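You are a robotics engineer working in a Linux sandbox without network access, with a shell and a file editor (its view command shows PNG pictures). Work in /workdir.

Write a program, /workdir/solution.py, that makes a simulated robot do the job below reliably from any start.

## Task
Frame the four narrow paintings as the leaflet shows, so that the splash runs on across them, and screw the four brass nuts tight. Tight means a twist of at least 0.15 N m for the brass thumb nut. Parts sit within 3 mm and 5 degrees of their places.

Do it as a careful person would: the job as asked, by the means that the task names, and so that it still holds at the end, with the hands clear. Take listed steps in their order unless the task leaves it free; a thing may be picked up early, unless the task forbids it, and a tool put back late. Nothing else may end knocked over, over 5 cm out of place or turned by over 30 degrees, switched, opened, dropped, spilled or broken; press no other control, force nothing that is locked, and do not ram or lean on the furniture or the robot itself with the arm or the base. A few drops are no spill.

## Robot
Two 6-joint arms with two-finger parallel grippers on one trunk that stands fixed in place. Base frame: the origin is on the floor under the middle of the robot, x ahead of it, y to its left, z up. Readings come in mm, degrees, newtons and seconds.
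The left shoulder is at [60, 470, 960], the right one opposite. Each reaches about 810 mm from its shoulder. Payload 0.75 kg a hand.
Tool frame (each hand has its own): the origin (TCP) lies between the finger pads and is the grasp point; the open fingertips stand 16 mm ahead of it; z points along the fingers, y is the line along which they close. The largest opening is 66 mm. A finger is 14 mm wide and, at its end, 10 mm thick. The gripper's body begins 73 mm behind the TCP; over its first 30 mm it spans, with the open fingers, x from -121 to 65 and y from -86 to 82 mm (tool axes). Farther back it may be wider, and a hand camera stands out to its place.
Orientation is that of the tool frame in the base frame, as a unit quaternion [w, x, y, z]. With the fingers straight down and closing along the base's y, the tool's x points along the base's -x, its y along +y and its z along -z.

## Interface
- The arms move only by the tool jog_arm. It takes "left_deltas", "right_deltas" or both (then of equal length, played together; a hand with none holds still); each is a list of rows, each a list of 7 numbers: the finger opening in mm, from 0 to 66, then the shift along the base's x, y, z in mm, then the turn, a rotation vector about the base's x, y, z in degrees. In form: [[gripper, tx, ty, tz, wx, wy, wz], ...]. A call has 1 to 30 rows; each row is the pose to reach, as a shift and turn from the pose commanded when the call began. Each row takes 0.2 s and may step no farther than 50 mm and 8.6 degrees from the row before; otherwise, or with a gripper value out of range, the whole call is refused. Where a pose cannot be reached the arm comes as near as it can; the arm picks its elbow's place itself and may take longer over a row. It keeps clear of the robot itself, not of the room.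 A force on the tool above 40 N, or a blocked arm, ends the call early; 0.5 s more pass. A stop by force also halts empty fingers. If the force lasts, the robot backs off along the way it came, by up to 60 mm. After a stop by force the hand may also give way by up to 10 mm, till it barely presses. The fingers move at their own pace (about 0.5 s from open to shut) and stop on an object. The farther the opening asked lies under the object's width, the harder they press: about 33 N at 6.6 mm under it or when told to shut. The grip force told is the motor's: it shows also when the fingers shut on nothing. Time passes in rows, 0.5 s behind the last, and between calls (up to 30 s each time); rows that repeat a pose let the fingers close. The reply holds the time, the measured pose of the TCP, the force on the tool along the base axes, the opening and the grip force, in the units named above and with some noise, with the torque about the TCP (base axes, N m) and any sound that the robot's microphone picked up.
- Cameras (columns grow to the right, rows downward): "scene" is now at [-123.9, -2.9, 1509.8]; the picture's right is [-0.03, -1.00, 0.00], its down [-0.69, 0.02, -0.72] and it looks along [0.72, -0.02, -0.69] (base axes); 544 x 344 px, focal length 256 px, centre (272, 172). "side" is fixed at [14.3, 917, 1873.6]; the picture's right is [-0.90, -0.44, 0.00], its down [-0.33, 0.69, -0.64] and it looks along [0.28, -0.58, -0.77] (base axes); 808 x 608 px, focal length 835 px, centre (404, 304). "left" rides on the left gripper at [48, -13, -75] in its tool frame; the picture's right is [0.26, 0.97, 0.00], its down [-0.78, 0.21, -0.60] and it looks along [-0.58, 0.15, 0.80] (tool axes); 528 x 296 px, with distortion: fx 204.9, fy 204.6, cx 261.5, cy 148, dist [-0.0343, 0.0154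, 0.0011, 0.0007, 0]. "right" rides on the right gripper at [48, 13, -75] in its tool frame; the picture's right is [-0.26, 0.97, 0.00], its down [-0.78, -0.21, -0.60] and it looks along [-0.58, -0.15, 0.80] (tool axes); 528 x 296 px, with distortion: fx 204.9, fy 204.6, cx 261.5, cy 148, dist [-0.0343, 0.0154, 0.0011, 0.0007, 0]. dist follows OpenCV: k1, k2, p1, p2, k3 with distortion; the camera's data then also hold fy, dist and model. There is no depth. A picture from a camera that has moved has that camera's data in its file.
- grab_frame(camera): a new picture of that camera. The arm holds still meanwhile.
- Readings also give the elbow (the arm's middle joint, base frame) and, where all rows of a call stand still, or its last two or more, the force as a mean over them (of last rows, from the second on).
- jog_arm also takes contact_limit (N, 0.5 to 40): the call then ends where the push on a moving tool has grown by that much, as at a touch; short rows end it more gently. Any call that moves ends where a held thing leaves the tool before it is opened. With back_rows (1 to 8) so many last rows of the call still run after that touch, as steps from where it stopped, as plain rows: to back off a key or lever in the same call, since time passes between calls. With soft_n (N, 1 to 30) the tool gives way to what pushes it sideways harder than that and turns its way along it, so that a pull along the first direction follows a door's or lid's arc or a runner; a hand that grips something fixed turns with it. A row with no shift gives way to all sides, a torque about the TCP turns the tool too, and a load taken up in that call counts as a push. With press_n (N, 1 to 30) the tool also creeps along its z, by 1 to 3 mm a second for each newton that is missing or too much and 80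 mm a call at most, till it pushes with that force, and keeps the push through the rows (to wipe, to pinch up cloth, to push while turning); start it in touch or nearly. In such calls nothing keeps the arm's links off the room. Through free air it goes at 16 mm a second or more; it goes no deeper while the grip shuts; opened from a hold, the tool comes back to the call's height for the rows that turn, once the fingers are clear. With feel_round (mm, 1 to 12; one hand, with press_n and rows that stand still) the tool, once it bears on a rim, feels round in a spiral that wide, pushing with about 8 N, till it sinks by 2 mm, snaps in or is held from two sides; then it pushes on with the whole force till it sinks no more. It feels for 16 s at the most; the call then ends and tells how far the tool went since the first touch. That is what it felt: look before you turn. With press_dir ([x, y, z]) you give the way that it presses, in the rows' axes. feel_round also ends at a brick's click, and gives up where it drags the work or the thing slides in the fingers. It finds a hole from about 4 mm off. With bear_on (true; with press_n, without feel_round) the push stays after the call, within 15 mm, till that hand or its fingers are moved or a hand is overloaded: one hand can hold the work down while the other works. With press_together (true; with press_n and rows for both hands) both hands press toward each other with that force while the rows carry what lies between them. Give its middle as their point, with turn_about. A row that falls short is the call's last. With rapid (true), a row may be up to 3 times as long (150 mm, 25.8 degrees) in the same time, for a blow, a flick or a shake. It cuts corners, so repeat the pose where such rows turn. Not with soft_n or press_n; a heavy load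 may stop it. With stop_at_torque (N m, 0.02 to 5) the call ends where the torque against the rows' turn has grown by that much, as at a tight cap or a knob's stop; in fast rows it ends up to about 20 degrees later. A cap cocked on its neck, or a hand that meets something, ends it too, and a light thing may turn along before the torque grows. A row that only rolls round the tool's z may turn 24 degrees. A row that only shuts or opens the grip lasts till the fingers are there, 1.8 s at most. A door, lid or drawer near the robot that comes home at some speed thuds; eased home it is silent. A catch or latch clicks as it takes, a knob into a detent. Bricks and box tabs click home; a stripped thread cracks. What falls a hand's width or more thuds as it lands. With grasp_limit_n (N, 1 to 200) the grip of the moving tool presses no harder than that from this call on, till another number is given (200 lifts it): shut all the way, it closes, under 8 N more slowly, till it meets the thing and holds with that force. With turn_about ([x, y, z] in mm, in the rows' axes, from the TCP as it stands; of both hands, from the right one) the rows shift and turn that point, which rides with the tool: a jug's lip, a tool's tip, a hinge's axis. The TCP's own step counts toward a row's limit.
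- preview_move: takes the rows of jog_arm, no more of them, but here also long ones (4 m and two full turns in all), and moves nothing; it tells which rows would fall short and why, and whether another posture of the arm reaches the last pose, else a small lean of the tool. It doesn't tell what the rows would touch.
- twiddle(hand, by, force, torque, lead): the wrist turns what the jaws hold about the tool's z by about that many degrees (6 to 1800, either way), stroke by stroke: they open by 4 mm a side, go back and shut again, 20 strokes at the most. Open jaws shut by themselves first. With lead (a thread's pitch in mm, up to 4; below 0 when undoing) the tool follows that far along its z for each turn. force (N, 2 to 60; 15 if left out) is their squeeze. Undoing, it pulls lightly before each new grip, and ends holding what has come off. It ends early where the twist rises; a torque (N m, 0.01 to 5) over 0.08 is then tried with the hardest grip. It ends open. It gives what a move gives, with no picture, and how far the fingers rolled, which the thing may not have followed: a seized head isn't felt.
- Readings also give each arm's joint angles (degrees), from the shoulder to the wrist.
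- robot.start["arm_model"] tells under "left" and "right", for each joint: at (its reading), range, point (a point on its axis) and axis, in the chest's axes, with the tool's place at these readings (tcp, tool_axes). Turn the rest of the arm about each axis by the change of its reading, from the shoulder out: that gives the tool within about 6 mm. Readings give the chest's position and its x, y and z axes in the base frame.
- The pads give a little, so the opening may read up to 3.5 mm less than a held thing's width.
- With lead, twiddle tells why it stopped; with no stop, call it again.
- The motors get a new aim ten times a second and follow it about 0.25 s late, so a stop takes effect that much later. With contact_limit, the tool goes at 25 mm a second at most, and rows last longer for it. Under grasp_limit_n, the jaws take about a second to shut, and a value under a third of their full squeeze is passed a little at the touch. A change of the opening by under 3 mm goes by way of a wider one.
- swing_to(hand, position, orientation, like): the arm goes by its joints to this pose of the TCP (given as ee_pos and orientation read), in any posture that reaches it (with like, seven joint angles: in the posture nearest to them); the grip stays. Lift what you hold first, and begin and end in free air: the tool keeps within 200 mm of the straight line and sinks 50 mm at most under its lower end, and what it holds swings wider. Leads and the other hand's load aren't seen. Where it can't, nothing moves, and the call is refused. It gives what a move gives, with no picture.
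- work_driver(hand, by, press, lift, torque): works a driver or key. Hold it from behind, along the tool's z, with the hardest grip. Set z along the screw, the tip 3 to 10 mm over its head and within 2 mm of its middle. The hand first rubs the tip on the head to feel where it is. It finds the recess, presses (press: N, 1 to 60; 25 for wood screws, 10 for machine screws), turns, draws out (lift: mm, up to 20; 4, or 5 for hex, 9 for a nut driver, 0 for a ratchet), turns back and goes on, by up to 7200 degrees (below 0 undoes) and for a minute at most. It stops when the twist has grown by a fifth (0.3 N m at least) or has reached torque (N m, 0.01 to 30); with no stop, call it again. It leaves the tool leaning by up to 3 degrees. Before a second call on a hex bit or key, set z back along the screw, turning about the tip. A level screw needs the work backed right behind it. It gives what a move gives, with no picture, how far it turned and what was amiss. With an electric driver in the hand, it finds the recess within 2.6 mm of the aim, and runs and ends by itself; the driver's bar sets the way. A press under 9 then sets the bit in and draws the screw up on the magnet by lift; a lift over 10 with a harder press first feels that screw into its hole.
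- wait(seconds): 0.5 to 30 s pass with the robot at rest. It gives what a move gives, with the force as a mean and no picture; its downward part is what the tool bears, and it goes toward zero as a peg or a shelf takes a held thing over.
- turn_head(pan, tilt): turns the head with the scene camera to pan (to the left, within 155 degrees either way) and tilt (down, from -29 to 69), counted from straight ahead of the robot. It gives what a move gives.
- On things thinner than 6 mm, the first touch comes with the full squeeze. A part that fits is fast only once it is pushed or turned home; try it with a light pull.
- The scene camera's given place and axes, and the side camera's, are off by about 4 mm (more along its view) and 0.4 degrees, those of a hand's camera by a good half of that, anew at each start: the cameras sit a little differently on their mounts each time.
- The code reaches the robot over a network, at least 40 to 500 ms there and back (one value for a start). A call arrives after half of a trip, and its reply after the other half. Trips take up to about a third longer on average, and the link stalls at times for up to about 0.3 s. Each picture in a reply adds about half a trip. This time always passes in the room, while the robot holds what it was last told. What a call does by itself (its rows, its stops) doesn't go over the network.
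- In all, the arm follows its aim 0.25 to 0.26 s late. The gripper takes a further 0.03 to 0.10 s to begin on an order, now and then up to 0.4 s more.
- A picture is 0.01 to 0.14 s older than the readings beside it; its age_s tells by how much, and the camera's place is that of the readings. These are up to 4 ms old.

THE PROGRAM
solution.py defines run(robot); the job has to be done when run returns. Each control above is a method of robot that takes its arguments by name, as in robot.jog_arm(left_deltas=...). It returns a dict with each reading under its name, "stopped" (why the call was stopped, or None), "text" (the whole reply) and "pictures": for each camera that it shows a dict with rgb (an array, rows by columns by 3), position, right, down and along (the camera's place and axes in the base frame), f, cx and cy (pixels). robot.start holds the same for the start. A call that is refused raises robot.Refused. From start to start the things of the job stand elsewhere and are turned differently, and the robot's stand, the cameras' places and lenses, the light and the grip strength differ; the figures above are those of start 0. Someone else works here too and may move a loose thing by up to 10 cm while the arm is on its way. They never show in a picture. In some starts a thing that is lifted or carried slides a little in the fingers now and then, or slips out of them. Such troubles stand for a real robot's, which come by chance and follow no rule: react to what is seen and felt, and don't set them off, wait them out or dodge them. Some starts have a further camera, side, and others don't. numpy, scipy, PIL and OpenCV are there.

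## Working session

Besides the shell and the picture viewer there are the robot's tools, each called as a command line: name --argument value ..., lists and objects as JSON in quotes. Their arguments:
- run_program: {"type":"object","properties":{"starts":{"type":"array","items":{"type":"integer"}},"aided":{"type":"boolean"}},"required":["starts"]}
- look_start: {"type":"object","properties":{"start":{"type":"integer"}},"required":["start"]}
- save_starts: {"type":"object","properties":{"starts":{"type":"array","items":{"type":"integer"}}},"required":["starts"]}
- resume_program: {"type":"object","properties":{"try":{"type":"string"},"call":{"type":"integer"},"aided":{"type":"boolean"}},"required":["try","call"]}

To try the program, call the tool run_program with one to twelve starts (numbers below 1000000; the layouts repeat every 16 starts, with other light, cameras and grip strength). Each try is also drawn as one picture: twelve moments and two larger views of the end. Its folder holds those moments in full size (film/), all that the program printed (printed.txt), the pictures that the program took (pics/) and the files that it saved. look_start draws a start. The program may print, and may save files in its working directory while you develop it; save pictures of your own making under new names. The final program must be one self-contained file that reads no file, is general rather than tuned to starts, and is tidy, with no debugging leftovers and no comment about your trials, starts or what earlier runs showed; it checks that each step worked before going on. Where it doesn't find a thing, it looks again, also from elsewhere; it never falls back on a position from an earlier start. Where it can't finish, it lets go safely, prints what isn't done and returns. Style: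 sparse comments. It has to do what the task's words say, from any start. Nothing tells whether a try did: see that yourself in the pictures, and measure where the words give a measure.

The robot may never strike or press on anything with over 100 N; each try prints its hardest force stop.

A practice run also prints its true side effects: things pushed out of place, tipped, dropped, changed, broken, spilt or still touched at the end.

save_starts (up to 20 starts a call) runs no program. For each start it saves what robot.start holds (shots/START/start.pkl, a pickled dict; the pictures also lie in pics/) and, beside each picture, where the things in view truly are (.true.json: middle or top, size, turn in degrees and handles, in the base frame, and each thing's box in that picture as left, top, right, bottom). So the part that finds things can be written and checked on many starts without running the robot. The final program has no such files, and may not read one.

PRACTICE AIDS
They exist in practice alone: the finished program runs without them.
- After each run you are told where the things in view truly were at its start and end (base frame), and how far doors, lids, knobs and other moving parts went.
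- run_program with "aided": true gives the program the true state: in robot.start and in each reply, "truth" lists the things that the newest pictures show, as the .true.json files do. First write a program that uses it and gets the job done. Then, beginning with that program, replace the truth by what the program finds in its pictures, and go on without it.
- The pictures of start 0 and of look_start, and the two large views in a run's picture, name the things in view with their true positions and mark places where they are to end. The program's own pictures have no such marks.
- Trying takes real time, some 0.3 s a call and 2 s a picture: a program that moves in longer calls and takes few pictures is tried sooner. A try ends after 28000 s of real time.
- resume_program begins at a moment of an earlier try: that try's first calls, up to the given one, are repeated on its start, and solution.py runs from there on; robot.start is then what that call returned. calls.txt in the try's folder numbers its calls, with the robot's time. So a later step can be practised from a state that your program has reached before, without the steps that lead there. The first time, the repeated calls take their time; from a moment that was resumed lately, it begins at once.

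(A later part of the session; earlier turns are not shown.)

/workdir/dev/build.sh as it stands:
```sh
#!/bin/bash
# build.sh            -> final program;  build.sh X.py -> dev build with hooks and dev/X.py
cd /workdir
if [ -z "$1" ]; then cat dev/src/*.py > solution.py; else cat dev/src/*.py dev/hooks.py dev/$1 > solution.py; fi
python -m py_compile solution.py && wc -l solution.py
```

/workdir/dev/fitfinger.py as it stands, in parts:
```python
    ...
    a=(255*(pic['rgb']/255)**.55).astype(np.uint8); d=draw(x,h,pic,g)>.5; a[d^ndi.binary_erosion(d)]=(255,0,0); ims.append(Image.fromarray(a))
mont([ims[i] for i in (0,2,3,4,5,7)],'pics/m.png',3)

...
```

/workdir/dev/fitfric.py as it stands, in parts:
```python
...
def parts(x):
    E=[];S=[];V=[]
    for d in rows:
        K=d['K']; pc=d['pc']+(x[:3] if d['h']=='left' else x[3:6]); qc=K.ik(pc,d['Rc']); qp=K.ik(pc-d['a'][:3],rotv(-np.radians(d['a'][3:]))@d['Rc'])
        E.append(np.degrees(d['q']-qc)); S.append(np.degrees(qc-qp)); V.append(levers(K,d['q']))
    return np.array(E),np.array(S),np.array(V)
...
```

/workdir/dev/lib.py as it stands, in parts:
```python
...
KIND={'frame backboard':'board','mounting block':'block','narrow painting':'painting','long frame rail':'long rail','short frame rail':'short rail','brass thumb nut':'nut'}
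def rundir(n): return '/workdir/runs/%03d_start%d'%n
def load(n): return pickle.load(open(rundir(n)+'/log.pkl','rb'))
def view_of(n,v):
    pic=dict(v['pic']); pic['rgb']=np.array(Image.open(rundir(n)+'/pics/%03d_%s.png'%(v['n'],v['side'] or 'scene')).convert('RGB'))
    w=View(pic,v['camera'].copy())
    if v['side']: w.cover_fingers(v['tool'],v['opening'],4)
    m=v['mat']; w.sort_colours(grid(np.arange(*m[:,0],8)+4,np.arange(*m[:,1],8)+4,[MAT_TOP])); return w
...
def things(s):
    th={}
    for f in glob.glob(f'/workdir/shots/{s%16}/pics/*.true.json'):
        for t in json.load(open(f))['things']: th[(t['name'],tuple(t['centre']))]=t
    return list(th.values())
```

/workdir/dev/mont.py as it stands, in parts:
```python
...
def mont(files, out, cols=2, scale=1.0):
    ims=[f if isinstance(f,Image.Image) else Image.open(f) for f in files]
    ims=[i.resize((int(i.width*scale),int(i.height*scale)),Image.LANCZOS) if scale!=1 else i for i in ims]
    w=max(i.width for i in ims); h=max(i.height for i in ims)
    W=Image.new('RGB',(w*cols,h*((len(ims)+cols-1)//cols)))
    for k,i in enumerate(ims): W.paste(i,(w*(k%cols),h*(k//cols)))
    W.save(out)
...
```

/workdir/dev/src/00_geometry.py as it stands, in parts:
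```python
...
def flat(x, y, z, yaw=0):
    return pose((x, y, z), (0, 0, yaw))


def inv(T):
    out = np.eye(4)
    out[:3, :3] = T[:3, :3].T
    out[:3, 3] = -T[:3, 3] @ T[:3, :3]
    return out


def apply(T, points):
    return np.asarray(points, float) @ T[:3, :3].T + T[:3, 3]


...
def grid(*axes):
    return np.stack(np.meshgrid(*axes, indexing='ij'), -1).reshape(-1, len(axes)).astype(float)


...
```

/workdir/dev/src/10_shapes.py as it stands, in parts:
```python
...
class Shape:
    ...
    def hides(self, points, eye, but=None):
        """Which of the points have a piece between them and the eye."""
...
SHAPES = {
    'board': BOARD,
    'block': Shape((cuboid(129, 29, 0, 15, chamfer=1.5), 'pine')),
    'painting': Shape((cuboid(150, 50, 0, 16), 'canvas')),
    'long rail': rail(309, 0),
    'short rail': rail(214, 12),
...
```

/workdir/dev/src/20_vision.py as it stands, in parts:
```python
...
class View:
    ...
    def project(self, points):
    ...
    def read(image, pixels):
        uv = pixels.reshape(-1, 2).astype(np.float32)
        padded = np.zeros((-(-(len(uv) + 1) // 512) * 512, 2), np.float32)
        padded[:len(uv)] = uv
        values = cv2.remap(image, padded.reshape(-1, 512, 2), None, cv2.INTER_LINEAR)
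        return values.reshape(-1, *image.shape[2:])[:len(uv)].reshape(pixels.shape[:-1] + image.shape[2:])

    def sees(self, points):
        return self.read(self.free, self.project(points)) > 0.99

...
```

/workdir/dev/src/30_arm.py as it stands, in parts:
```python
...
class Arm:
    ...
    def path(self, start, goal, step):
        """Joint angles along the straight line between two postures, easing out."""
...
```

run_program --starts '[19,22,23,24,27,29]' --aided true

```text
start 19: the program ran to its end; ended at 137 s after 94 calls; force stops 0; side effects: none; picture: runs/010_start19/film.png
truly, at the start (base frame, mm): frame backboard middle [403.0, -55.0, 765.0], turned -90.0 degrees; mounting block middle [313.0, -310.0, 753.0], turned -90.0 degrees; narrow painting middle [489.0, 220.0, 754.0], turned 0.0 degrees; mounting block middle [381.0, -310.0, 753.0], turned -90.0 degrees; narrow painting middle [323.0, 220.0, 754.0], turned -180.0 degrees; mounting block middle [449.0, -310.0, 753.0], turned -90.0 degrees; narrow painting middle [629.0, 216.0, 754.0], turned -106.0 degrees; mounting block middle [597.0, -308.0, 753.0], turned 67.0 degrees; narrow painting middle [410.0, 445.0, 752.0], turned -8.0 degrees; long frame rail middle [552.0, -55.0, 758.0], turned -90.0 degrees; short frame rail middle [423.0, -418.0, 758.0], turned 0.0 degrees; long frame rail middle [602.0, -55.0, 758.0], turned -90.0 degrees; short frame rail middle [364.0, -485.0, 758.0], turned -170.0 degrees; brass thumb nut middle [638.0, 350.0, 752.0], turned -55.0 degrees; brass thumb nut middle [548.0, 450.0, 748.0], turned 67.0 degrees; brass thumb nut middle [554.0, 360.0, 754.0], turned 154.0 degrees
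truly, at the end (base frame, mm): frame backboard middle [403.0, -55.0, 765.0], turned -90.0 degrees; mounting block middle [313.0, -310.0, 753.0], turned -90.0 degrees; narrow painting middle [489.0, 220.0, 754.0], turned 0.0 degrees; mounting block middle [381.0, -310.0, 753.0], turned -90.0 degrees; narrow painting middle [323.0, 220.0, 754.0], turned -180.0 degrees; mounting block middle [449.0, -310.0, 753.0], turned -90.0 degrees; narrow painting middle [629.0, 216.0, 754.0], turned -106.0 degrees; mounting block middle [597.0, -308.0, 753.0], turned 67.0 degrees; narrow painting middle [410.0, 445.0, 752.0], turned -8.0 degrees; long frame rail middle [552.0, -55.0, 758.0], turned -90.0 degrees; short frame rail middle [423.0, -418.0, 758.0], turned 0.0 degrees; long frame rail middle [602.0, -55.0, 758.0], turned -90.0 degrees; short frame rail middle [364.0, -485.0, 758.0], turned -170.0 degrees; brass thumb nut middle [638.0, 350.0, 752.0], turned -55.0 degrees; brass thumb nut middle [548.0, 450.0, 748.0], turned 67.0 degrees; brass thumb nut middle [554.0, 360.0, 754.0], turned 154.0 degrees
calls 94 sim 136 real 197

start 22: the program ran to its end; ended at 81 s after 50 calls; force stops 0; side effects: none; picture: runs/010_start22/film.png
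truly, at the start (base frame, mm): frame backboard middle [403.0, -5.0, 765.0], turned -90.0 degrees; mounting block middle [313.0, -260.0, 753.0], turned -90.0 degrees; narrow painting middle [489.0, 270.0, 754.0], turned 0.0 degrees; mounting block middle [381.0, -260.0, 753.0], turned -90.0 degrees; narrow painting middle [323.0, 270.0, 754.0], turned -180.0 degrees; mounting block middle [449.0, -260.0, 753.0], turned -90.0 degrees; narrow painting middle [574.0, 260.0, 754.0], turned 6.0 degrees; mounting block middle [545.0, -246.0, 753.0], turned -170.0 degrees; narrow painting middle [406.0, 270.0, 754.0], turned 0.0 degrees; long frame rail middle [552.0, -5.0, 758.0], turned -90.0 degrees; short frame rail middle [423.0, -368.0, 758.0], turned 0.0 degrees; long frame rail middle [602.0, -5.0, 758.0], turned -90.0 degrees; short frame rail middle [365.0, -464.0, 756.0], turned 172.0 degrees; brass thumb nut middle [426.0, 382.0, 754.0], turned -44.0 degrees; brass thumb nut middle [413.0, 522.0, 748.0], turned 58.0 degrees; brass thumb nut middle [488.0, 452.0, 752.0], turned 81.0 degrees
truly, at the end (base frame, mm): frame backboard middle [403.0, -5.0, 765.0], turned -90.0 degrees; mounting block middle [313.0, -260.0, 753.0], turned -90.0 degrees; narrow painting middle [489.0, 270.0, 754.0], turned 0.0 degrees; mounting block middle [381.0, -260.0, 753.0], turned -90.0 degrees; narrow painting middle [323.0, 270.0, 754.0], turned -180.0 degrees; mounting block middle [449.0, -260.0, 753.0], turned -90.0 degrees; narrow painting middle [574.0, 260.0, 754.0], turned 6.0 degrees; mounting block middle [545.0, -246.0, 753.0], turned -170.0 degrees; narrow painting middle [406.0, 270.0, 754.0], turned 0.0 degrees; long frame rail middle [552.0, -5.0, 758.0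], turned -90.0 degrees; short frame rail middle [423.0, -368.0, 758.0], turned 0.0 degrees; long frame rail middle [602.0, -5.0, 758.0], turned -90.0 degrees; short frame rail middle [365.0, -464.0, 756.0], turned 172.0 degrees; brass thumb nut middle [426.0, 382.0, 754.0], turned -44.0 degrees; brass thumb nut middle [413.0, 522.0, 748.0], turned 58.0 degrees; brass thumb nut middle [488.0, 452.0, 752.0], turned 81.0 degrees
tion_base_impl.py", line 4866, in _quantile
    slices_having_nans = np.isnan(arr[-1, ...])
                                  ~~~^^^^^^^^^
IndexError: index -1 is out of bounds for axis 0 with size 0

calls 50 sim 81 real 112

start 23: the program ran to its end; ended at 133 s after 94 calls; force stops 0; side effects: none; picture: runs/010_start23/film.png
truly, at the start (base frame, mm): frame backboard middle [403.0, -55.0, 765.0], turned -90.0 degrees; mounting block middle [313.0, -310.0, 753.0], turned -90.0 degrees; narrow painting middle [489.0, 220.0, 754.0], turned 0.0 degrees; mounting block middle [411.0, -318.0, 753.0], turned -48.0 degrees; narrow painting middle [323.0, 220.0, 754.0], turned -180.0 degrees; mounting block middle [392.0, -582.0, 747.0], turned -32.0 degrees; narrow painting middle [484.0, 462.0, 748.0], turned 121.0 degrees; mounting block middle [599.0, -342.0, 753.0], turned 59.0 degrees; narrow painting middle [406.0, 220.0, 754.0], turned 0.0 degrees; long frame rail middle [543.0, 111.0, 758.0], turned 88.0 degrees; short frame rail middle [423.0, -418.0, 758.0], turned 0.0 degrees; long frame rail middle [602.0, -55.0, 758.0], turned -90.0 degrees; short frame rail middle [423.0, -470.0, 758.0], turned 0.0 degrees; brass thumb nut middle [739.0, 263.0, 748.0], turned -7.0 degrees; brass thumb nut middle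 [592.0, 136.0, 754.0], turned 116.0 degrees; brass thumb nut middle [508.0, 362.0, 754.0], turned 165.0 degrees
truly, at the end (base frame, mm): frame backboard middle [403.0, -55.0, 765.0], turned -90.0 degrees; mounting block middle [313.0, -310.0, 753.0], turned -90.0 degrees; narrow painting middle [489.0, 220.0, 754.0], turned 0.0 degrees; mounting block middle [411.0, -318.0, 753.0], turned -48.0 degrees; narrow painting middle [323.0, 220.0, 754.0], turned -180.0 degrees; mounting block middle [392.0, -582.0, 747.0], turned -32.0 degrees; narrow painting middle [484.0, 462.0, 748.0], turned 121.0 degrees; mounting block middle [599.0, -342.0, 753.0], turned 59.0 degrees; narrow painting middle [406.0, 220.0, 754.0], turned 0.0 degrees; long frame rail middle [543.0, 111.0, 758.0], turned 88.0 degrees; short frame rail middle [423.0, -418.0, 758.0], turned 0.0 degrees; long frame rail middle [602.0, -55.0, 758.0], turned -90.0 degrees; short frame rail middle [423.0, -470.0, 758.0], turned 0.0 degrees; brass thumb nut middle [739.0, 263.0, 748.0], turned -7.0 degrees; brass thumb nut middle [592.0, 136.0, 754.0], turned 116.0 degrees; brass thumb nut middle [508.0, 362.0, 754.0], turned 165.0 degrees
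calls 94 sim 132 real 194

start 24: the program ran to its end; ended at 132 s after 92 calls; force stops 0; side effects: none; picture: runs/010_start24/film.png
truly, at the start (base frame, mm): frame backboard middle [403.0, -105.0, 765.0], turned -90.0 degrees; mounting block middle [313.0, -360.0, 753.0], turned -90.0 degrees; narrow painting middle [475.0, 376.0, 752.0], turned -11.0 degrees; mounting block middle [381.0, -382.0, 753.0], turned -73.0 degrees; narrow painting middle [323.0, 170.0, 754.0], turned -180.0 degrees; mounting block middle [449.0, -360.0, 753.0], turned -90.0 degrees; narrow painting middle [624.0, 214.0, 754.0], turned -17.0 degrees; mounting block middle [426.0, -635.0, 747.0], turned 150.0 degrees; narrow painting middle [441.0, 203.0, 754.0], turned -12.0 degrees; long frame rail middle [552.0, -105.0, 758.0], turned -90.0 degrees; short frame rail middle [581.0, -372.0, 758.0], turned 18.0 degrees; long frame rail middle [602.0, -105.0, 758.0], turned -90.0 degrees; short frame rail middle [423.0, -520.0, 758.0], turned 0.0 degrees; brass thumb nut middle [567.0, 96.0, 754.0], turned 178.0 degrees; brass thumb nut middle [346.0, 401.0, 748.0], turned 67.0 degrees; brass thumb nut middle [302.0, 389.0, 748.0], turned -53.0 degrees
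truly, at the end (base frame, mm): frame backboard middle [403.0, -105.0, 765.0], turned -90.0 degrees; mounting block middle [313.0, -360.0, 753.0], turned -90.0 degrees; narrow painting middle [475.0, 376.0, 752.0], turned -11.0 degrees; mounting block middle [381.0, -382.0, 753.0], turned -73.0 degrees; narrow painting middle [323.0, 170.0, 754.0], turned -180.0 degrees; mounting block middle [449.0, -360.0, 753.0], turned -90.0 degrees; narrow painting middle [624.0, 214.0, 754.0], turned -17.0 degrees; mounting block middle [426.0, -635.0, 747.0], turned 150.0 degrees; narrow painting middle [441.0, 203.0, 754.0], turned -12.0 degrees; long frame rail middle [552.0, -105.0, 758.0], turned -90.0 degrees; short frame rail middle [581.0, -372.0, 758.0], turned 18.0 degrees; long frame rail middle [602.0, -105.0, 758.0], turned -90.0 degrees; short frame rail middle [492.0, -512.0, 758.0], turned 0.0 degrees; brass thumb nut middle [567.0, 96.0, 754.0], turned 178.0 degrees; brass thumb nut middle [346.0, 401.0, 748.0], turned 67.0 degrees; brass thumb nut middle [302.0, 389.0, 748.0], turned -53.0 degrees
calls 92 sim 132 real 183

start 27: the program ran to its end; ended at 144 s after 94 calls; force stops 0; side effects: none; picture: runs/010_start27/film.png
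truly, at the start (base frame, mm): frame backboard middle [403.0, 95.0, 765.0], turned -90.0 degrees; mounting block middle [313.0, -160.0, 753.0], turned -90.0 degrees; narrow painting middle [489.0, 370.0, 754.0], turned 0.0 degrees; mounting block middle [381.0, -160.0, 753.0], turned -90.0 degrees; narrow painting middle [324.0, 392.0, 754.0], turned 175.0 degrees; mounting block middle [449.0, -160.0, 753.0], turned -90.0 degrees; narrow painting middle [572.0, 370.0, 754.0], turned -180.0 degrees; mounting block middle [548.0, -144.0, 753.0], turned -122.0 degrees; narrow painting middle [406.0, 370.0, 754.0], turned 0.0 degrees; long frame rail middle [552.0, 95.0, 758.0], turned -90.0 degrees; short frame rail middle [423.0, -268.0, 758.0], turned 0.0 degrees; long frame rail middle [602.0, 95.0, 758.0], turned -90.0 degrees; short frame rail middle [430.0, -366.0, 757.0], turned -14.0 degrees; brass thumb nut middle [337.0, 578.0, 748.0], turned 165.0 degrees; brass thumb nut middle [482.0, 585.0, 748.0], turned 147.0 degrees; brass thumb nut middle [641.0, 343.0, 751.0], turned 88.0 degrees
truly, at the end (base frame, mm): frame backboard middle [403.0, 95.0, 765.0], turned -90.0 degrees; mounting block middle [313.0, -160.0, 753.0], turned -90.0 degrees; narrow painting middle [489.0, 370.0, 754.0], turned 0.0 degrees; mounting block middle [381.0, -160.0, 753.0], turned -90.0 degrees; narrow painting middle [324.0, 392.0, 754.0], turned 175.0 degrees; mounting block middle [449.0, -160.0, 753.0], turned -90.0 degrees; narrow painting middle [572.0, 370.0, 754.0], turned -180.0 degrees; mounting block middle [548.0, -144.0, 753.0], turned -122.0 degrees; narrow painting middle [406.0, 370.0, 754.0], turned 0.0 degrees; long frame rail middle [552.0, 95.0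, 758.0], turned -90.0 degrees; short frame rail middle [423.0, -268.0, 758.0], turned 0.0 degrees; long frame rail middle [602.0, 95.0, 758.0], turned -90.0 degrees; short frame rail middle [430.0, -366.0, 757.0], turned -14.0 degrees; brass thumb nut middle [337.0, 578.0, 748.0], turned 165.0 degrees; brass thumb nut middle [482.0, 585.0, 748.0], turned 147.0 degrees; brass thumb nut middle [641.0, 343.0, 751.0], turned 88.0 degrees
calls 94 sim 144 real 195

start 29: the program ran to its end; ended at 146 s after 94 calls; force stops 0; side effects: none; picture: runs/010_start29/film.png
truly, at the start (base frame, mm): frame backboard middle [453.0, 45.0, 765.0], turned -90.0 degrees; mounting block middle [388.0, -180.0, 753.0], turned -36.0 degrees; narrow painting middle [539.0, 320.0, 754.0], turned 0.0 degrees; mounting block middle [647.0, -201.0, 753.0], turned -110.0 degrees; narrow painting middle [576.0, 531.0, 752.0], turned 5.0 degrees; mounting block middle [499.0, -210.0, 753.0], turned -90.0 degrees; narrow painting middle [661.0, 342.0, 754.0], turned 128.0 degrees; mounting block middle [567.0, -210.0, 753.0], turned -90.0 degrees; narrow painting middle [456.0, 320.0, 754.0], turned 0.0 degrees; long frame rail middle [602.0, 45.0, 758.0], turned -90.0 degrees; short frame rail middle [473.0, -318.0, 758.0], turned 0.0 degrees; long frame rail middle [652.0, 45.0, 758.0], turned -90.0 degrees; short frame rail middle [414.0, -449.0, 756.0], turned 64.0 degrees; brass thumb nut middle [666.0, 447.0, 754.0], turned -106.0 degrees; brass thumb nut middle [475.0, 482.0, 754.0], turned 122.0 degrees; brass thumb nut middle [382.0, 365.0, 754.0], turned -64.0 degrees
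truly, at the end (base frame, mm): frame backboard middle [453.0, 45.0, 765.0], turned -90.0 degrees; mounting block middle [388.0, -180.0, 753.0], turned -36.0 degrees; narrow painting middle [539.0, 320.0, 754.0], turned 0.0 degrees; mounting block middle [647.0, -201.0, 753.0], turned -110.0 degrees; narrow painting middle [576.0, 531.0, 752.0], turned 5.0 degrees; mounting block middle [499.0, -210.0, 753.0], turned -90.0 degrees; narrow painting middle [661.0, 342.0, 754.0], turned 128.0 degrees; mounting block middle [567.0, -210.0, 753.0], turned -90.0 degrees; narrow painting middle [456.0, 320.0, 754.0], turned 0.0 degrees; long frame rail middle [602.0, 45.0, 758.0], turned -90.0 degrees; short frame rail middle [473.0, -318.0, 758.0], turned 0.0 degrees; long frame rail middle [652.0, 45.0, 758.0], turned -90.0 degrees; short frame rail middle [414.0, -449.0, 756.0], turned 64.0 degrees; brass thumb nut middle [666.0, 447.0, 754.0], turned -106.0 degrees; brass thumb nut middle [475.0, 482.0, 754.0], turned 122.0 degrees; brass thumb nut middle [382.0, 365.0, 754.0], turned -64.0 degrees
calls 94 sim 146 real 189
```

```bash
cd /workdir/runs; grep -h -E "cal |tip|STOP|Error|Trouble" 010*/notes.txt | cut -c1-170; grep -h -B1 "cal " 010*/notes.txt | grep spread | tr '\n' ' '
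```

```text
[6 8]   fit tip match 1.00 seen 111 d [ 3.75  0.56 -3.11 -0.1   0.16  0.18]
[22 37] cal left [-0.24 -0.17 -0.21  1.47 -0.3   0.21  4.12 10.29 -1.42 -0.16  0.18  0.24 -3.75 -0.23  3.1   0.2  -0.12 -0.01]
[24 39]   fit tip match 1.00 seen 119 d [-3.57 -2.39  3.07 -0.01  0.08  0.04]
[40 68] cal right [-0.47 -0.19 -0.57  3.5   0.23  0.54  6.02  6.27 -0.78  0.4   0.44 -0.47  3.2   2.37 -3.01 -0.    0.09 -0.02]
[6 9]   fit tip match 1.00 seen 109 d [ 0.62  2.03  0.42 -0.17  0.08  0.32]
[22 38] cal left [ 0.35  0.   -0.38 -1.71 -1.18 -2.34 -3.74 -6.05 -1.94  0.02  0.03 -0.35 -0.77 -1.9  -0.33  0.13 -0.03 -0.03]
[24 40]   fit tip match 1.00 seen 109 d [-0.47 -1.15  1.06  0.12  0.1  -0.24]
[40 71] cal right [ 0.35  0.23 -0.16 -3.24  1.06  3.16  2.25 -0.07  1.27 -0.22 -0.01  0.35  0.56  1.19 -0.97 -0.01 -0.09  0.05]
IndexError: index -1 is out of bounds for axis 0 with size 0
[6 8]   fit tip match 1.00 seen 109 d [-1.26 -0.37  3.33  0.05  0.11 -0.05]
[22 36] cal left [-0.09 -0.24  0.15  0.56  0.28  1.32  1.41  0.08  0.24  0.09  0.04  0.09  1.28  0.16 -3.02 -0.13 -0.2  -0.01]
[24 38]   fit tip match 1.00 seen 108 d [-2.47 -0.65  4.76 -0.01  0.11 -0.  ]
[43 70] cal right [-0.01 -0.02  0.07  1.17 -1.66  4.74 -3.15 -3.67  1.35  0.26  0.19 -0.01  2.37  0.7  -4.13  0.   -0.24  0.02]
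[6 8]   fit tip match 0.99 seen 110 d [ 0.64  0.23 -0.55 -0.04  0.1   0.08]
[20 33] cal left [ 0.62  0.05  0.25 -3.72 -2.04 -4.21 -8.64  9.57  0.41  0.18 -0.13 -0.62 -0.74 -0.32  0.64 -0.04 -0.05 -0.  ]
[22 36]   fit tip match 1.00 seen 110 d [ 0.22 -0.84  0.7   0.06  0.1  -0.12]
[39 65] cal right [ -0.08  -0.     0.05   0.73  -2.89   0.96 -12.53  10.99   0.26   0.07  -0.03  -0.08  -0.55   1.06  -0.62   0.08   0.07   0.03]
[6 9]   fit tip match 1.00 seen 108 d [-0.81  2.32  3.53 -0.03  0.14  0.07]
[23 38] cal left [ -0.21  -0.    -0.09   1.16  -1.58   1.78 -11.11  -2.45  -0.35  -0.06  -0.04   0.21   1.07  -1.61  -3.09   0.31  -0.37   0.03]
[25 41]   fit tip match 0.98 seen 108 d [-0.55 -0.03  6.33 -0.01  0.1  -0.01]
[39 70] cal right [  0.27   0.49  -0.13  -3.78  -0.48  -1.5  -11.31   3.23   1.28  -0.22  -0.23   0.27   0.49   0.45  -5.7    0.29  -0.15   0.01]
[6 9]   fit tip match 1.00 seen 111 d [ 2.03 -3.08 -0.18 -0.01  0.13  0.1 ]
[23 41] cal left [-0.47  0.1  -0.28  2.03 -1.04 -5.23 -2.37  0.03 -0.88 -0.16  0.01  0.47 -2.2   2.66  0.75 -0.25 -0.16 -0.04]
[25 43]   fit tip match 1.00 seen 134 d [-1.73  0.29 -1.41  0.02  0.17 -0.07]
[41 76] cal right [-0.09  0.12 -0.16  0.6   1.97  0.12 10.32 -0.73 -0.43  0.26  0.03 -0.09  1.86  0.13  1.83  0.26 -0.27  0.04]
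[21 32]   spread 0.33 [39 63]   spread 0.37 [21 34]   spread 0.35 [39 66]   spread 0.37 [21 31]   spread 0.34 [42 65]   spread 0.40 [19 29]   spread 0.37 [37 60]   spread 0.36 [21 34]   spread 0.39 [38 64]   spread 0.44 [21 35]   spread 0.67 [40 71]   spread 0.30 
```

```bash
cd /workdir
cat >> dev/lib.py <<'E'
def true_parts(s,board):
    T=things(s); b=[t for t in T if 'board' in t['name']][0]['centre']; out=[]
    for t in T:
        k=KIND[t['name']]
        out.append((k,board@flat(t['centre'][0]-b[0],t['centre'][1]-b[1],t['centre'][2]-t['size'][2]/2-746 if not t['tilt'] else t['centre'][2]-SHAPES[k].height/2-746,t['yaw']+90*(k in('painting','board'))),t['tilt']))
    return out
RUNS10=[(10,s) for s in (19,22,23,24,27,29)]
E
cat > /tmp/a.py <<'E'
exec(open('dev/lib.py').read())
import matplotlib; matplotlib.use('Agg'); import matplotlib.pyplot as plt
fig,ax=plt.subplots(2,2,figsize=(14,11))
for n in RUNS10:
    D=load(n); B=D['views'][-1]['board']; P=true_parts(n[1],B); M={}
    for v in D['views'][1:]:
        try: w=view_of(n,v)
        except IndexError: continue
        log=np.log(w.smooth+4); tone=np.dstack([log[...,0]-log[...,1],log[...,1]-log[...,2],log[...,1]]).astype(np.float32)
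        def smp(Q,k=None):
            ok=w.sees(Q)&(np.linalg.norm(Q-w.eye,axis=1)<(320 if v['side'] else 2000))
            for j,(kk,T,_) in enumerate(P):
                if j!=k and ok.any(): ok[ok]=~SHAPES[kk].hides(apply(inv(T),Q[ok]),apply(inv(T),w.eye))
            return w.read(tone,w.project(Q[ok]))
        m=smp(apply(B,grid(np.arange(-135,228,9),np.arange(-445,446,9),[0])))
        if len(m)<60: continue
        ref=np.median(m,0); M.setdefault(v['side'],[]).append(ref)
        S={'mat':m[::12],'table':smp(apply(B,grid(np.arange(-125,228,25),np.r_[-600:-465:20,465:600:20],[-6])))}
        for j,(k,T,t) in enumerate(P):
            if k=='board': continue
            sh=SHAPES[k]; Q=apply(T,grid(np.linspace(-.38,.38,5 if k!='nut' else 2)*sh.length*(.6 if k=='nut' else 1),np.array([-.2,.2])*sh.width,[sh.height]))
            S[k.split()[-1]]=np.vstack([S.get(k.split()[-1],np.zeros((0,3))),smp(Q,j)])
        a=ax[0 if v['side'] else 1]
        for k,c in (('mat','k'),('table','c'),('block','y'),('rail','r'),('nut','m'),('painting','b')):
            if k in S: d=S[k]-ref; a[0].plot(d[:,0],d[:,1],'.',c=c,ms=2); a[1].plot(d[:,1],d[:,2],'.',c=c,ms=2)
    print(n[1],{k:(np.mean(m,0).round(2).tolist(),np.std(m,0).round(2).tolist()) for k,m in M.items() if k})
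for a in ax: a[0].set_xlim(-.4,.5); a[0].set_ylim(-.4,1.5); a[1].set_xlim(-.4,1.5); a[1].set_ylim(-1.8,1); a[0].grid(); a[1].grid()
plt.tight_layout(); plt.savefig('pics/m.png',dpi=80)
E
python /tmp/a.py
```

```text
Traceback (most recent call last):
  File "/tmp/a.py", line 2, in <module>
    import matplotlib; matplotlib.use('Agg'); import matplotlib.pyplot as plt
    ^^^^^^^^^^^^^^^^^
ModuleNotFoundError: No module named 'matplotlib'
```

View /workdir/pics/m.png

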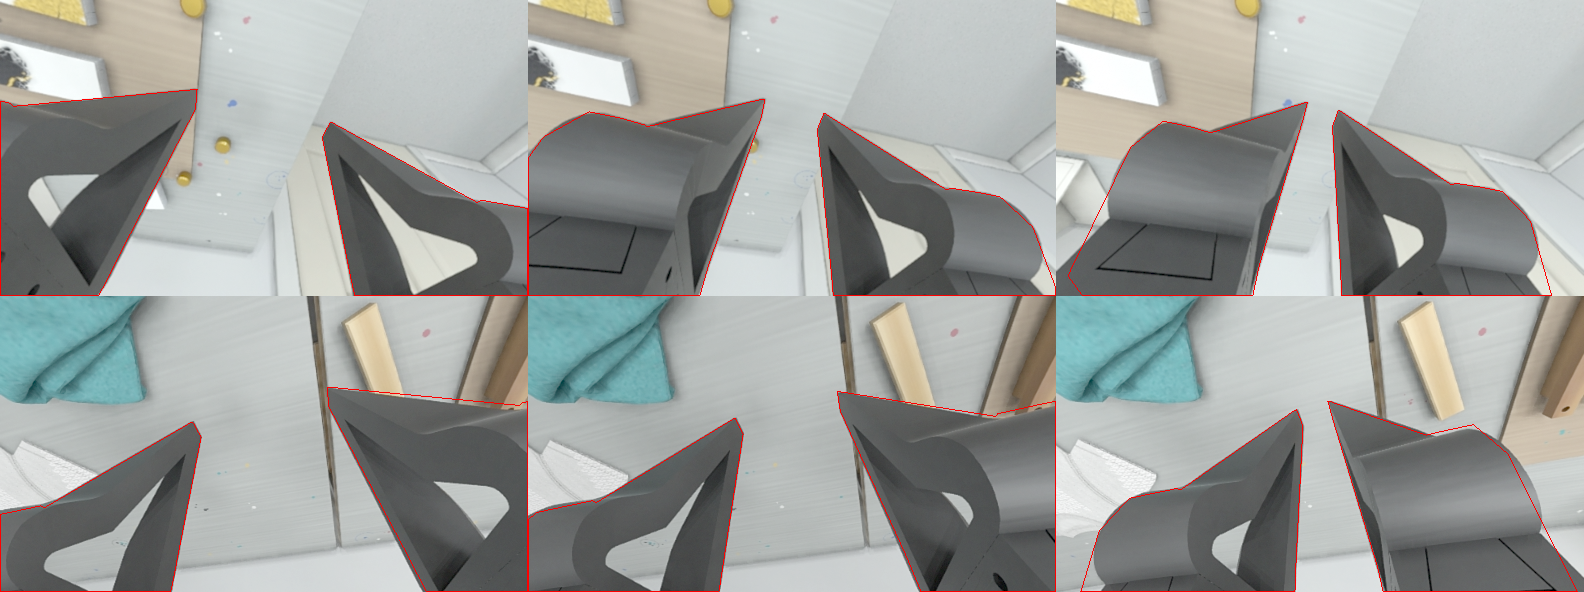

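```bash
cd /workdir; cat >> dev/lib.py <<'E'
class Ax:
    C=dict(k=(0,0,0),c=(0,190,190),y=(200,170,0),r=(255,0,0),m=(255,0,255),b=(0,0,255),g=(0,160,0))
    def __init__(s,xr,yr,w=520,h=400,step=(.2,.2)):
        s.a=np.full((h,w,3),255,np.uint8); s.xr,s.yr,s.w,s.h=xr,yr,w,h
        for x in np.arange(np.ceil(xr[0]/step[0])*step[0],xr[1],step[0]): u=s.uv(x,0)[0]; cv2.line(s.a,(u,0),(u,h),(215,)*3); cv2.putText(s.a,'%g'%round(x,3),(u,h-3),0,.35,(0,0,0))
        for y in np.arange(np.ceil(yr[0]/step[1])*step[1],yr[1],step[1]): v=s.uv(0,y)[1]; cv2.line(s.a,(0,v),(w,v),(215,)*3); cv2.putText(s.a,'%g'%round(y,3),(0,v),0,.35,(0,0,0))
    def uv(s,x,y): return int((x-s.xr[0])/(s.xr[1]-s.xr[0])*s.w),int((s.yr[1]-y)/(s.yr[1]-s.yr[0])*s.h)
    def plot(s,X,Y,c='k',r=1):
        for x,y in zip(X,Y): cv2.circle(s.a,s.uv(x,y),r,s.C[c],-1)
    def im(s): return Image.fromarray(s.a)
E
python - <<'E'
s=open('/tmp/a.py').read()
s=s.replace("import matplotlib; matplotlib.use('Agg'); import matplotlib.pyplot as plt\nfig,ax=plt.subplots(2,2,figsize=(14,11))","ax=[[Ax((-.4,.5),(-.4,1.2),step=(.1,.2)),Ax((-.4,1.4),(-1.8,1))] for _ in range(2)]")
s=s.replace(",'.',c=c,ms=2",",c")
s=s[:s.index('for a in ax:')]+"mont([b.im() for a in ax for b in a],'pics/m.png',2)"
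open('/tmp/a.py','w').write(s)
E
python /tmp/a.py
```

```text
Traceback (most recent call last):
  File "/tmp/a.py", line 6, in <module>
    try: w=view_of(n,v)
           ~~~~~~~^^^^^
  File "<string>", line 10, in view_of
FileNotFoundError: [Errno 2] No such file or directory: '/workdir/runs/010_start19/pics/008_left.png'
```

View /workdir/pics/m.png

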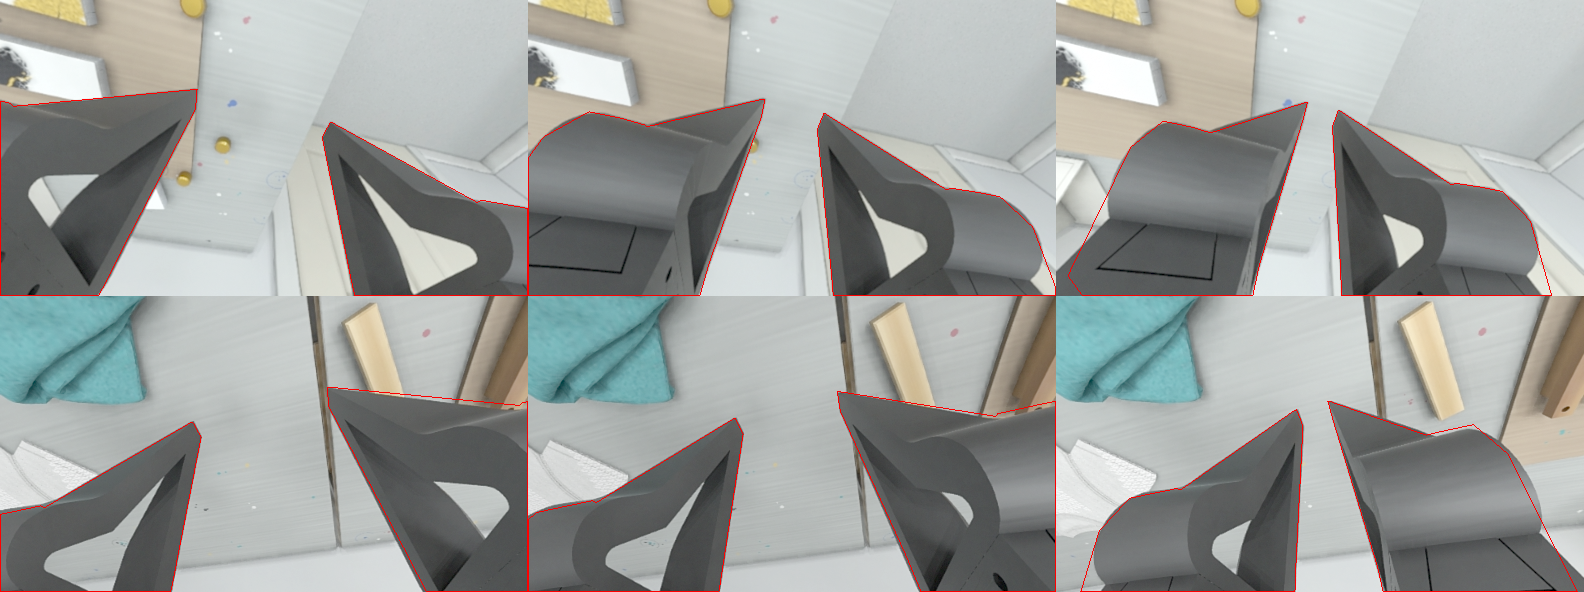

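```bash
cd /workdir; rm -f pics/m.png; ls runs/010_start19/pics/*.png | xargs -n1 basename | tr '\n' ' '; head -9 runs/010_start19/calls.txt | cut -c1-110; python - <<'E'
exec(open('dev/lib.py').read())
print([(v['n'],v['side']) for v in load((10,19))['views']][:12])
E
```

```text
000_left.png 000_right.png 000_scene.png 000_side.png 005_scene.png 007_left.png 010_left.png 012_left.png 015_left.png 017_left.png 021_left.png 023_left.png 026_left.png 030_right.png 032_right.png 035_right.png 037_right.png 039_right.png 043_right.png 046_right.png 048_right.png 051_scene.png 053_left.png 057_left.png 061_left.png 063_left.png 065_left.png 069_left.png 072_left.png 074_left.png 076_left.png 082_right.png 084_right.png 088_right.png 090_right.png 092_right.png 096_right.png 098_right.png 101_right.png 104_right.png 106_right.png 108_right.png 112_right.png 114_scene.png 1 2.5 s swing_to
2 4.6 s swing_to
3 5.8 s turn_head
4 5.9 s grab_frame
5 8.5 s jog_arm
6 8.6 s grab_frame
7 12.0 s jog_arm
8 12.0 s grab_frame
9 16.9 s jog_arm
[(4, None), (8, 'left'), (10, 'left'), (12, 'left'), (14, 'left'), (17, 'left'), (19, 'left'), (21, 'left'), (26, 'right'), (28, 'right'), (30, 'right'), (32, 'right')]
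```

```bash
cd /workdir; rm -f pics/m.png; python - <<'E'
s=open('dev/lib.py').read()
s=s.replace("""rundir(n)+'/pics/%03d_%s.png'%(v['n'],v['side'] or 'scene')""","picfile(n,v['n'])")
s+='''
def picfile(n,call):
    grabs=[int(l.split()[0]) for l in open(rundir(n)+'/calls.txt') if 'grab_frame' in l]
    files=sorted((f for f in glob.glob(rundir(n)+'/pics/*.png') if not os.path.basename(f).startswith('000')),key=lambda f:int(os.path.basename(f).split('_')[0]))
    assert len(files)==len(grabs),(len(files),len(grabs))
    return files[grabs.index(call)]
'''
open('dev/lib.py','w').write(s)
E
python /tmp/a.py
```

```text
19 {'left': ([0.15000000596046448, 0.14000000059604645, 5.099999904632568], [0.009999999776482582, 0.009999999776482582, 0.10999999940395355]), 'right': ([0.1899999976158142, 0.17000000178813934, 4.960000038146973], [0.009999999776482582, 0.009999999776482582, 0.18000000715255737])}
22 {'left': ([0.10000000149011612, 0.12999999523162842, 5.059999942779541], [0.009999999776482582, 0.009999999776482582, 0.12999999523162842]), 'right': ([0.12999999523162842, 0.15000000596046448, 5.159999847412109], [0.0, 0.009999999776482582, 0.10999999940395355])}
23 {'left': ([0.15000000596046448, 0.20000000298023224, 4.889999866485596], [0.009999999776482582, 0.009999999776482582, 0.11999999731779099]), 'right': ([0.11999999731779099, 0.1599999964237213, 4.960000038146973], [0.009999999776482582, 0.009999999776482582, 0.14000000059604645])}
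24 {'left': ([0.12999999523162842, 0.17000000178813934, 4.989999771118164], [0.009999999776482582, 0.009999999776482582, 0.07999999821186066]), 'right': ([0.14000000059604645, 0.17000000178813934, 4.980000019073486], [0.009999999776482582, 0.009999999776482582, 0.10999999940395355])}
27 {'left': ([0.12999999523162842, 0.18000000715255737, 4.909999847412109], [0.009999999776482582, 0.009999999776482582, 0.12999999523162842]), 'right': ([0.12999999523162842, 0.17000000178813934, 4.909999847412109], [0.009999999776482582, 0.009999999776482582, 0.09000000357627869])}
29 {'left': ([0.1599999964237213, 0.2199999988079071, 5.019999980926514], [0.009999999776482582, 0.009999999776482582, 0.10000000149011612]), 'right': ([0.15000000596046448, 0.2199999988079071, 4.900000095367432], [0.009999999776482582, 0.009999999776482582, 0.07000000029802322])}
```

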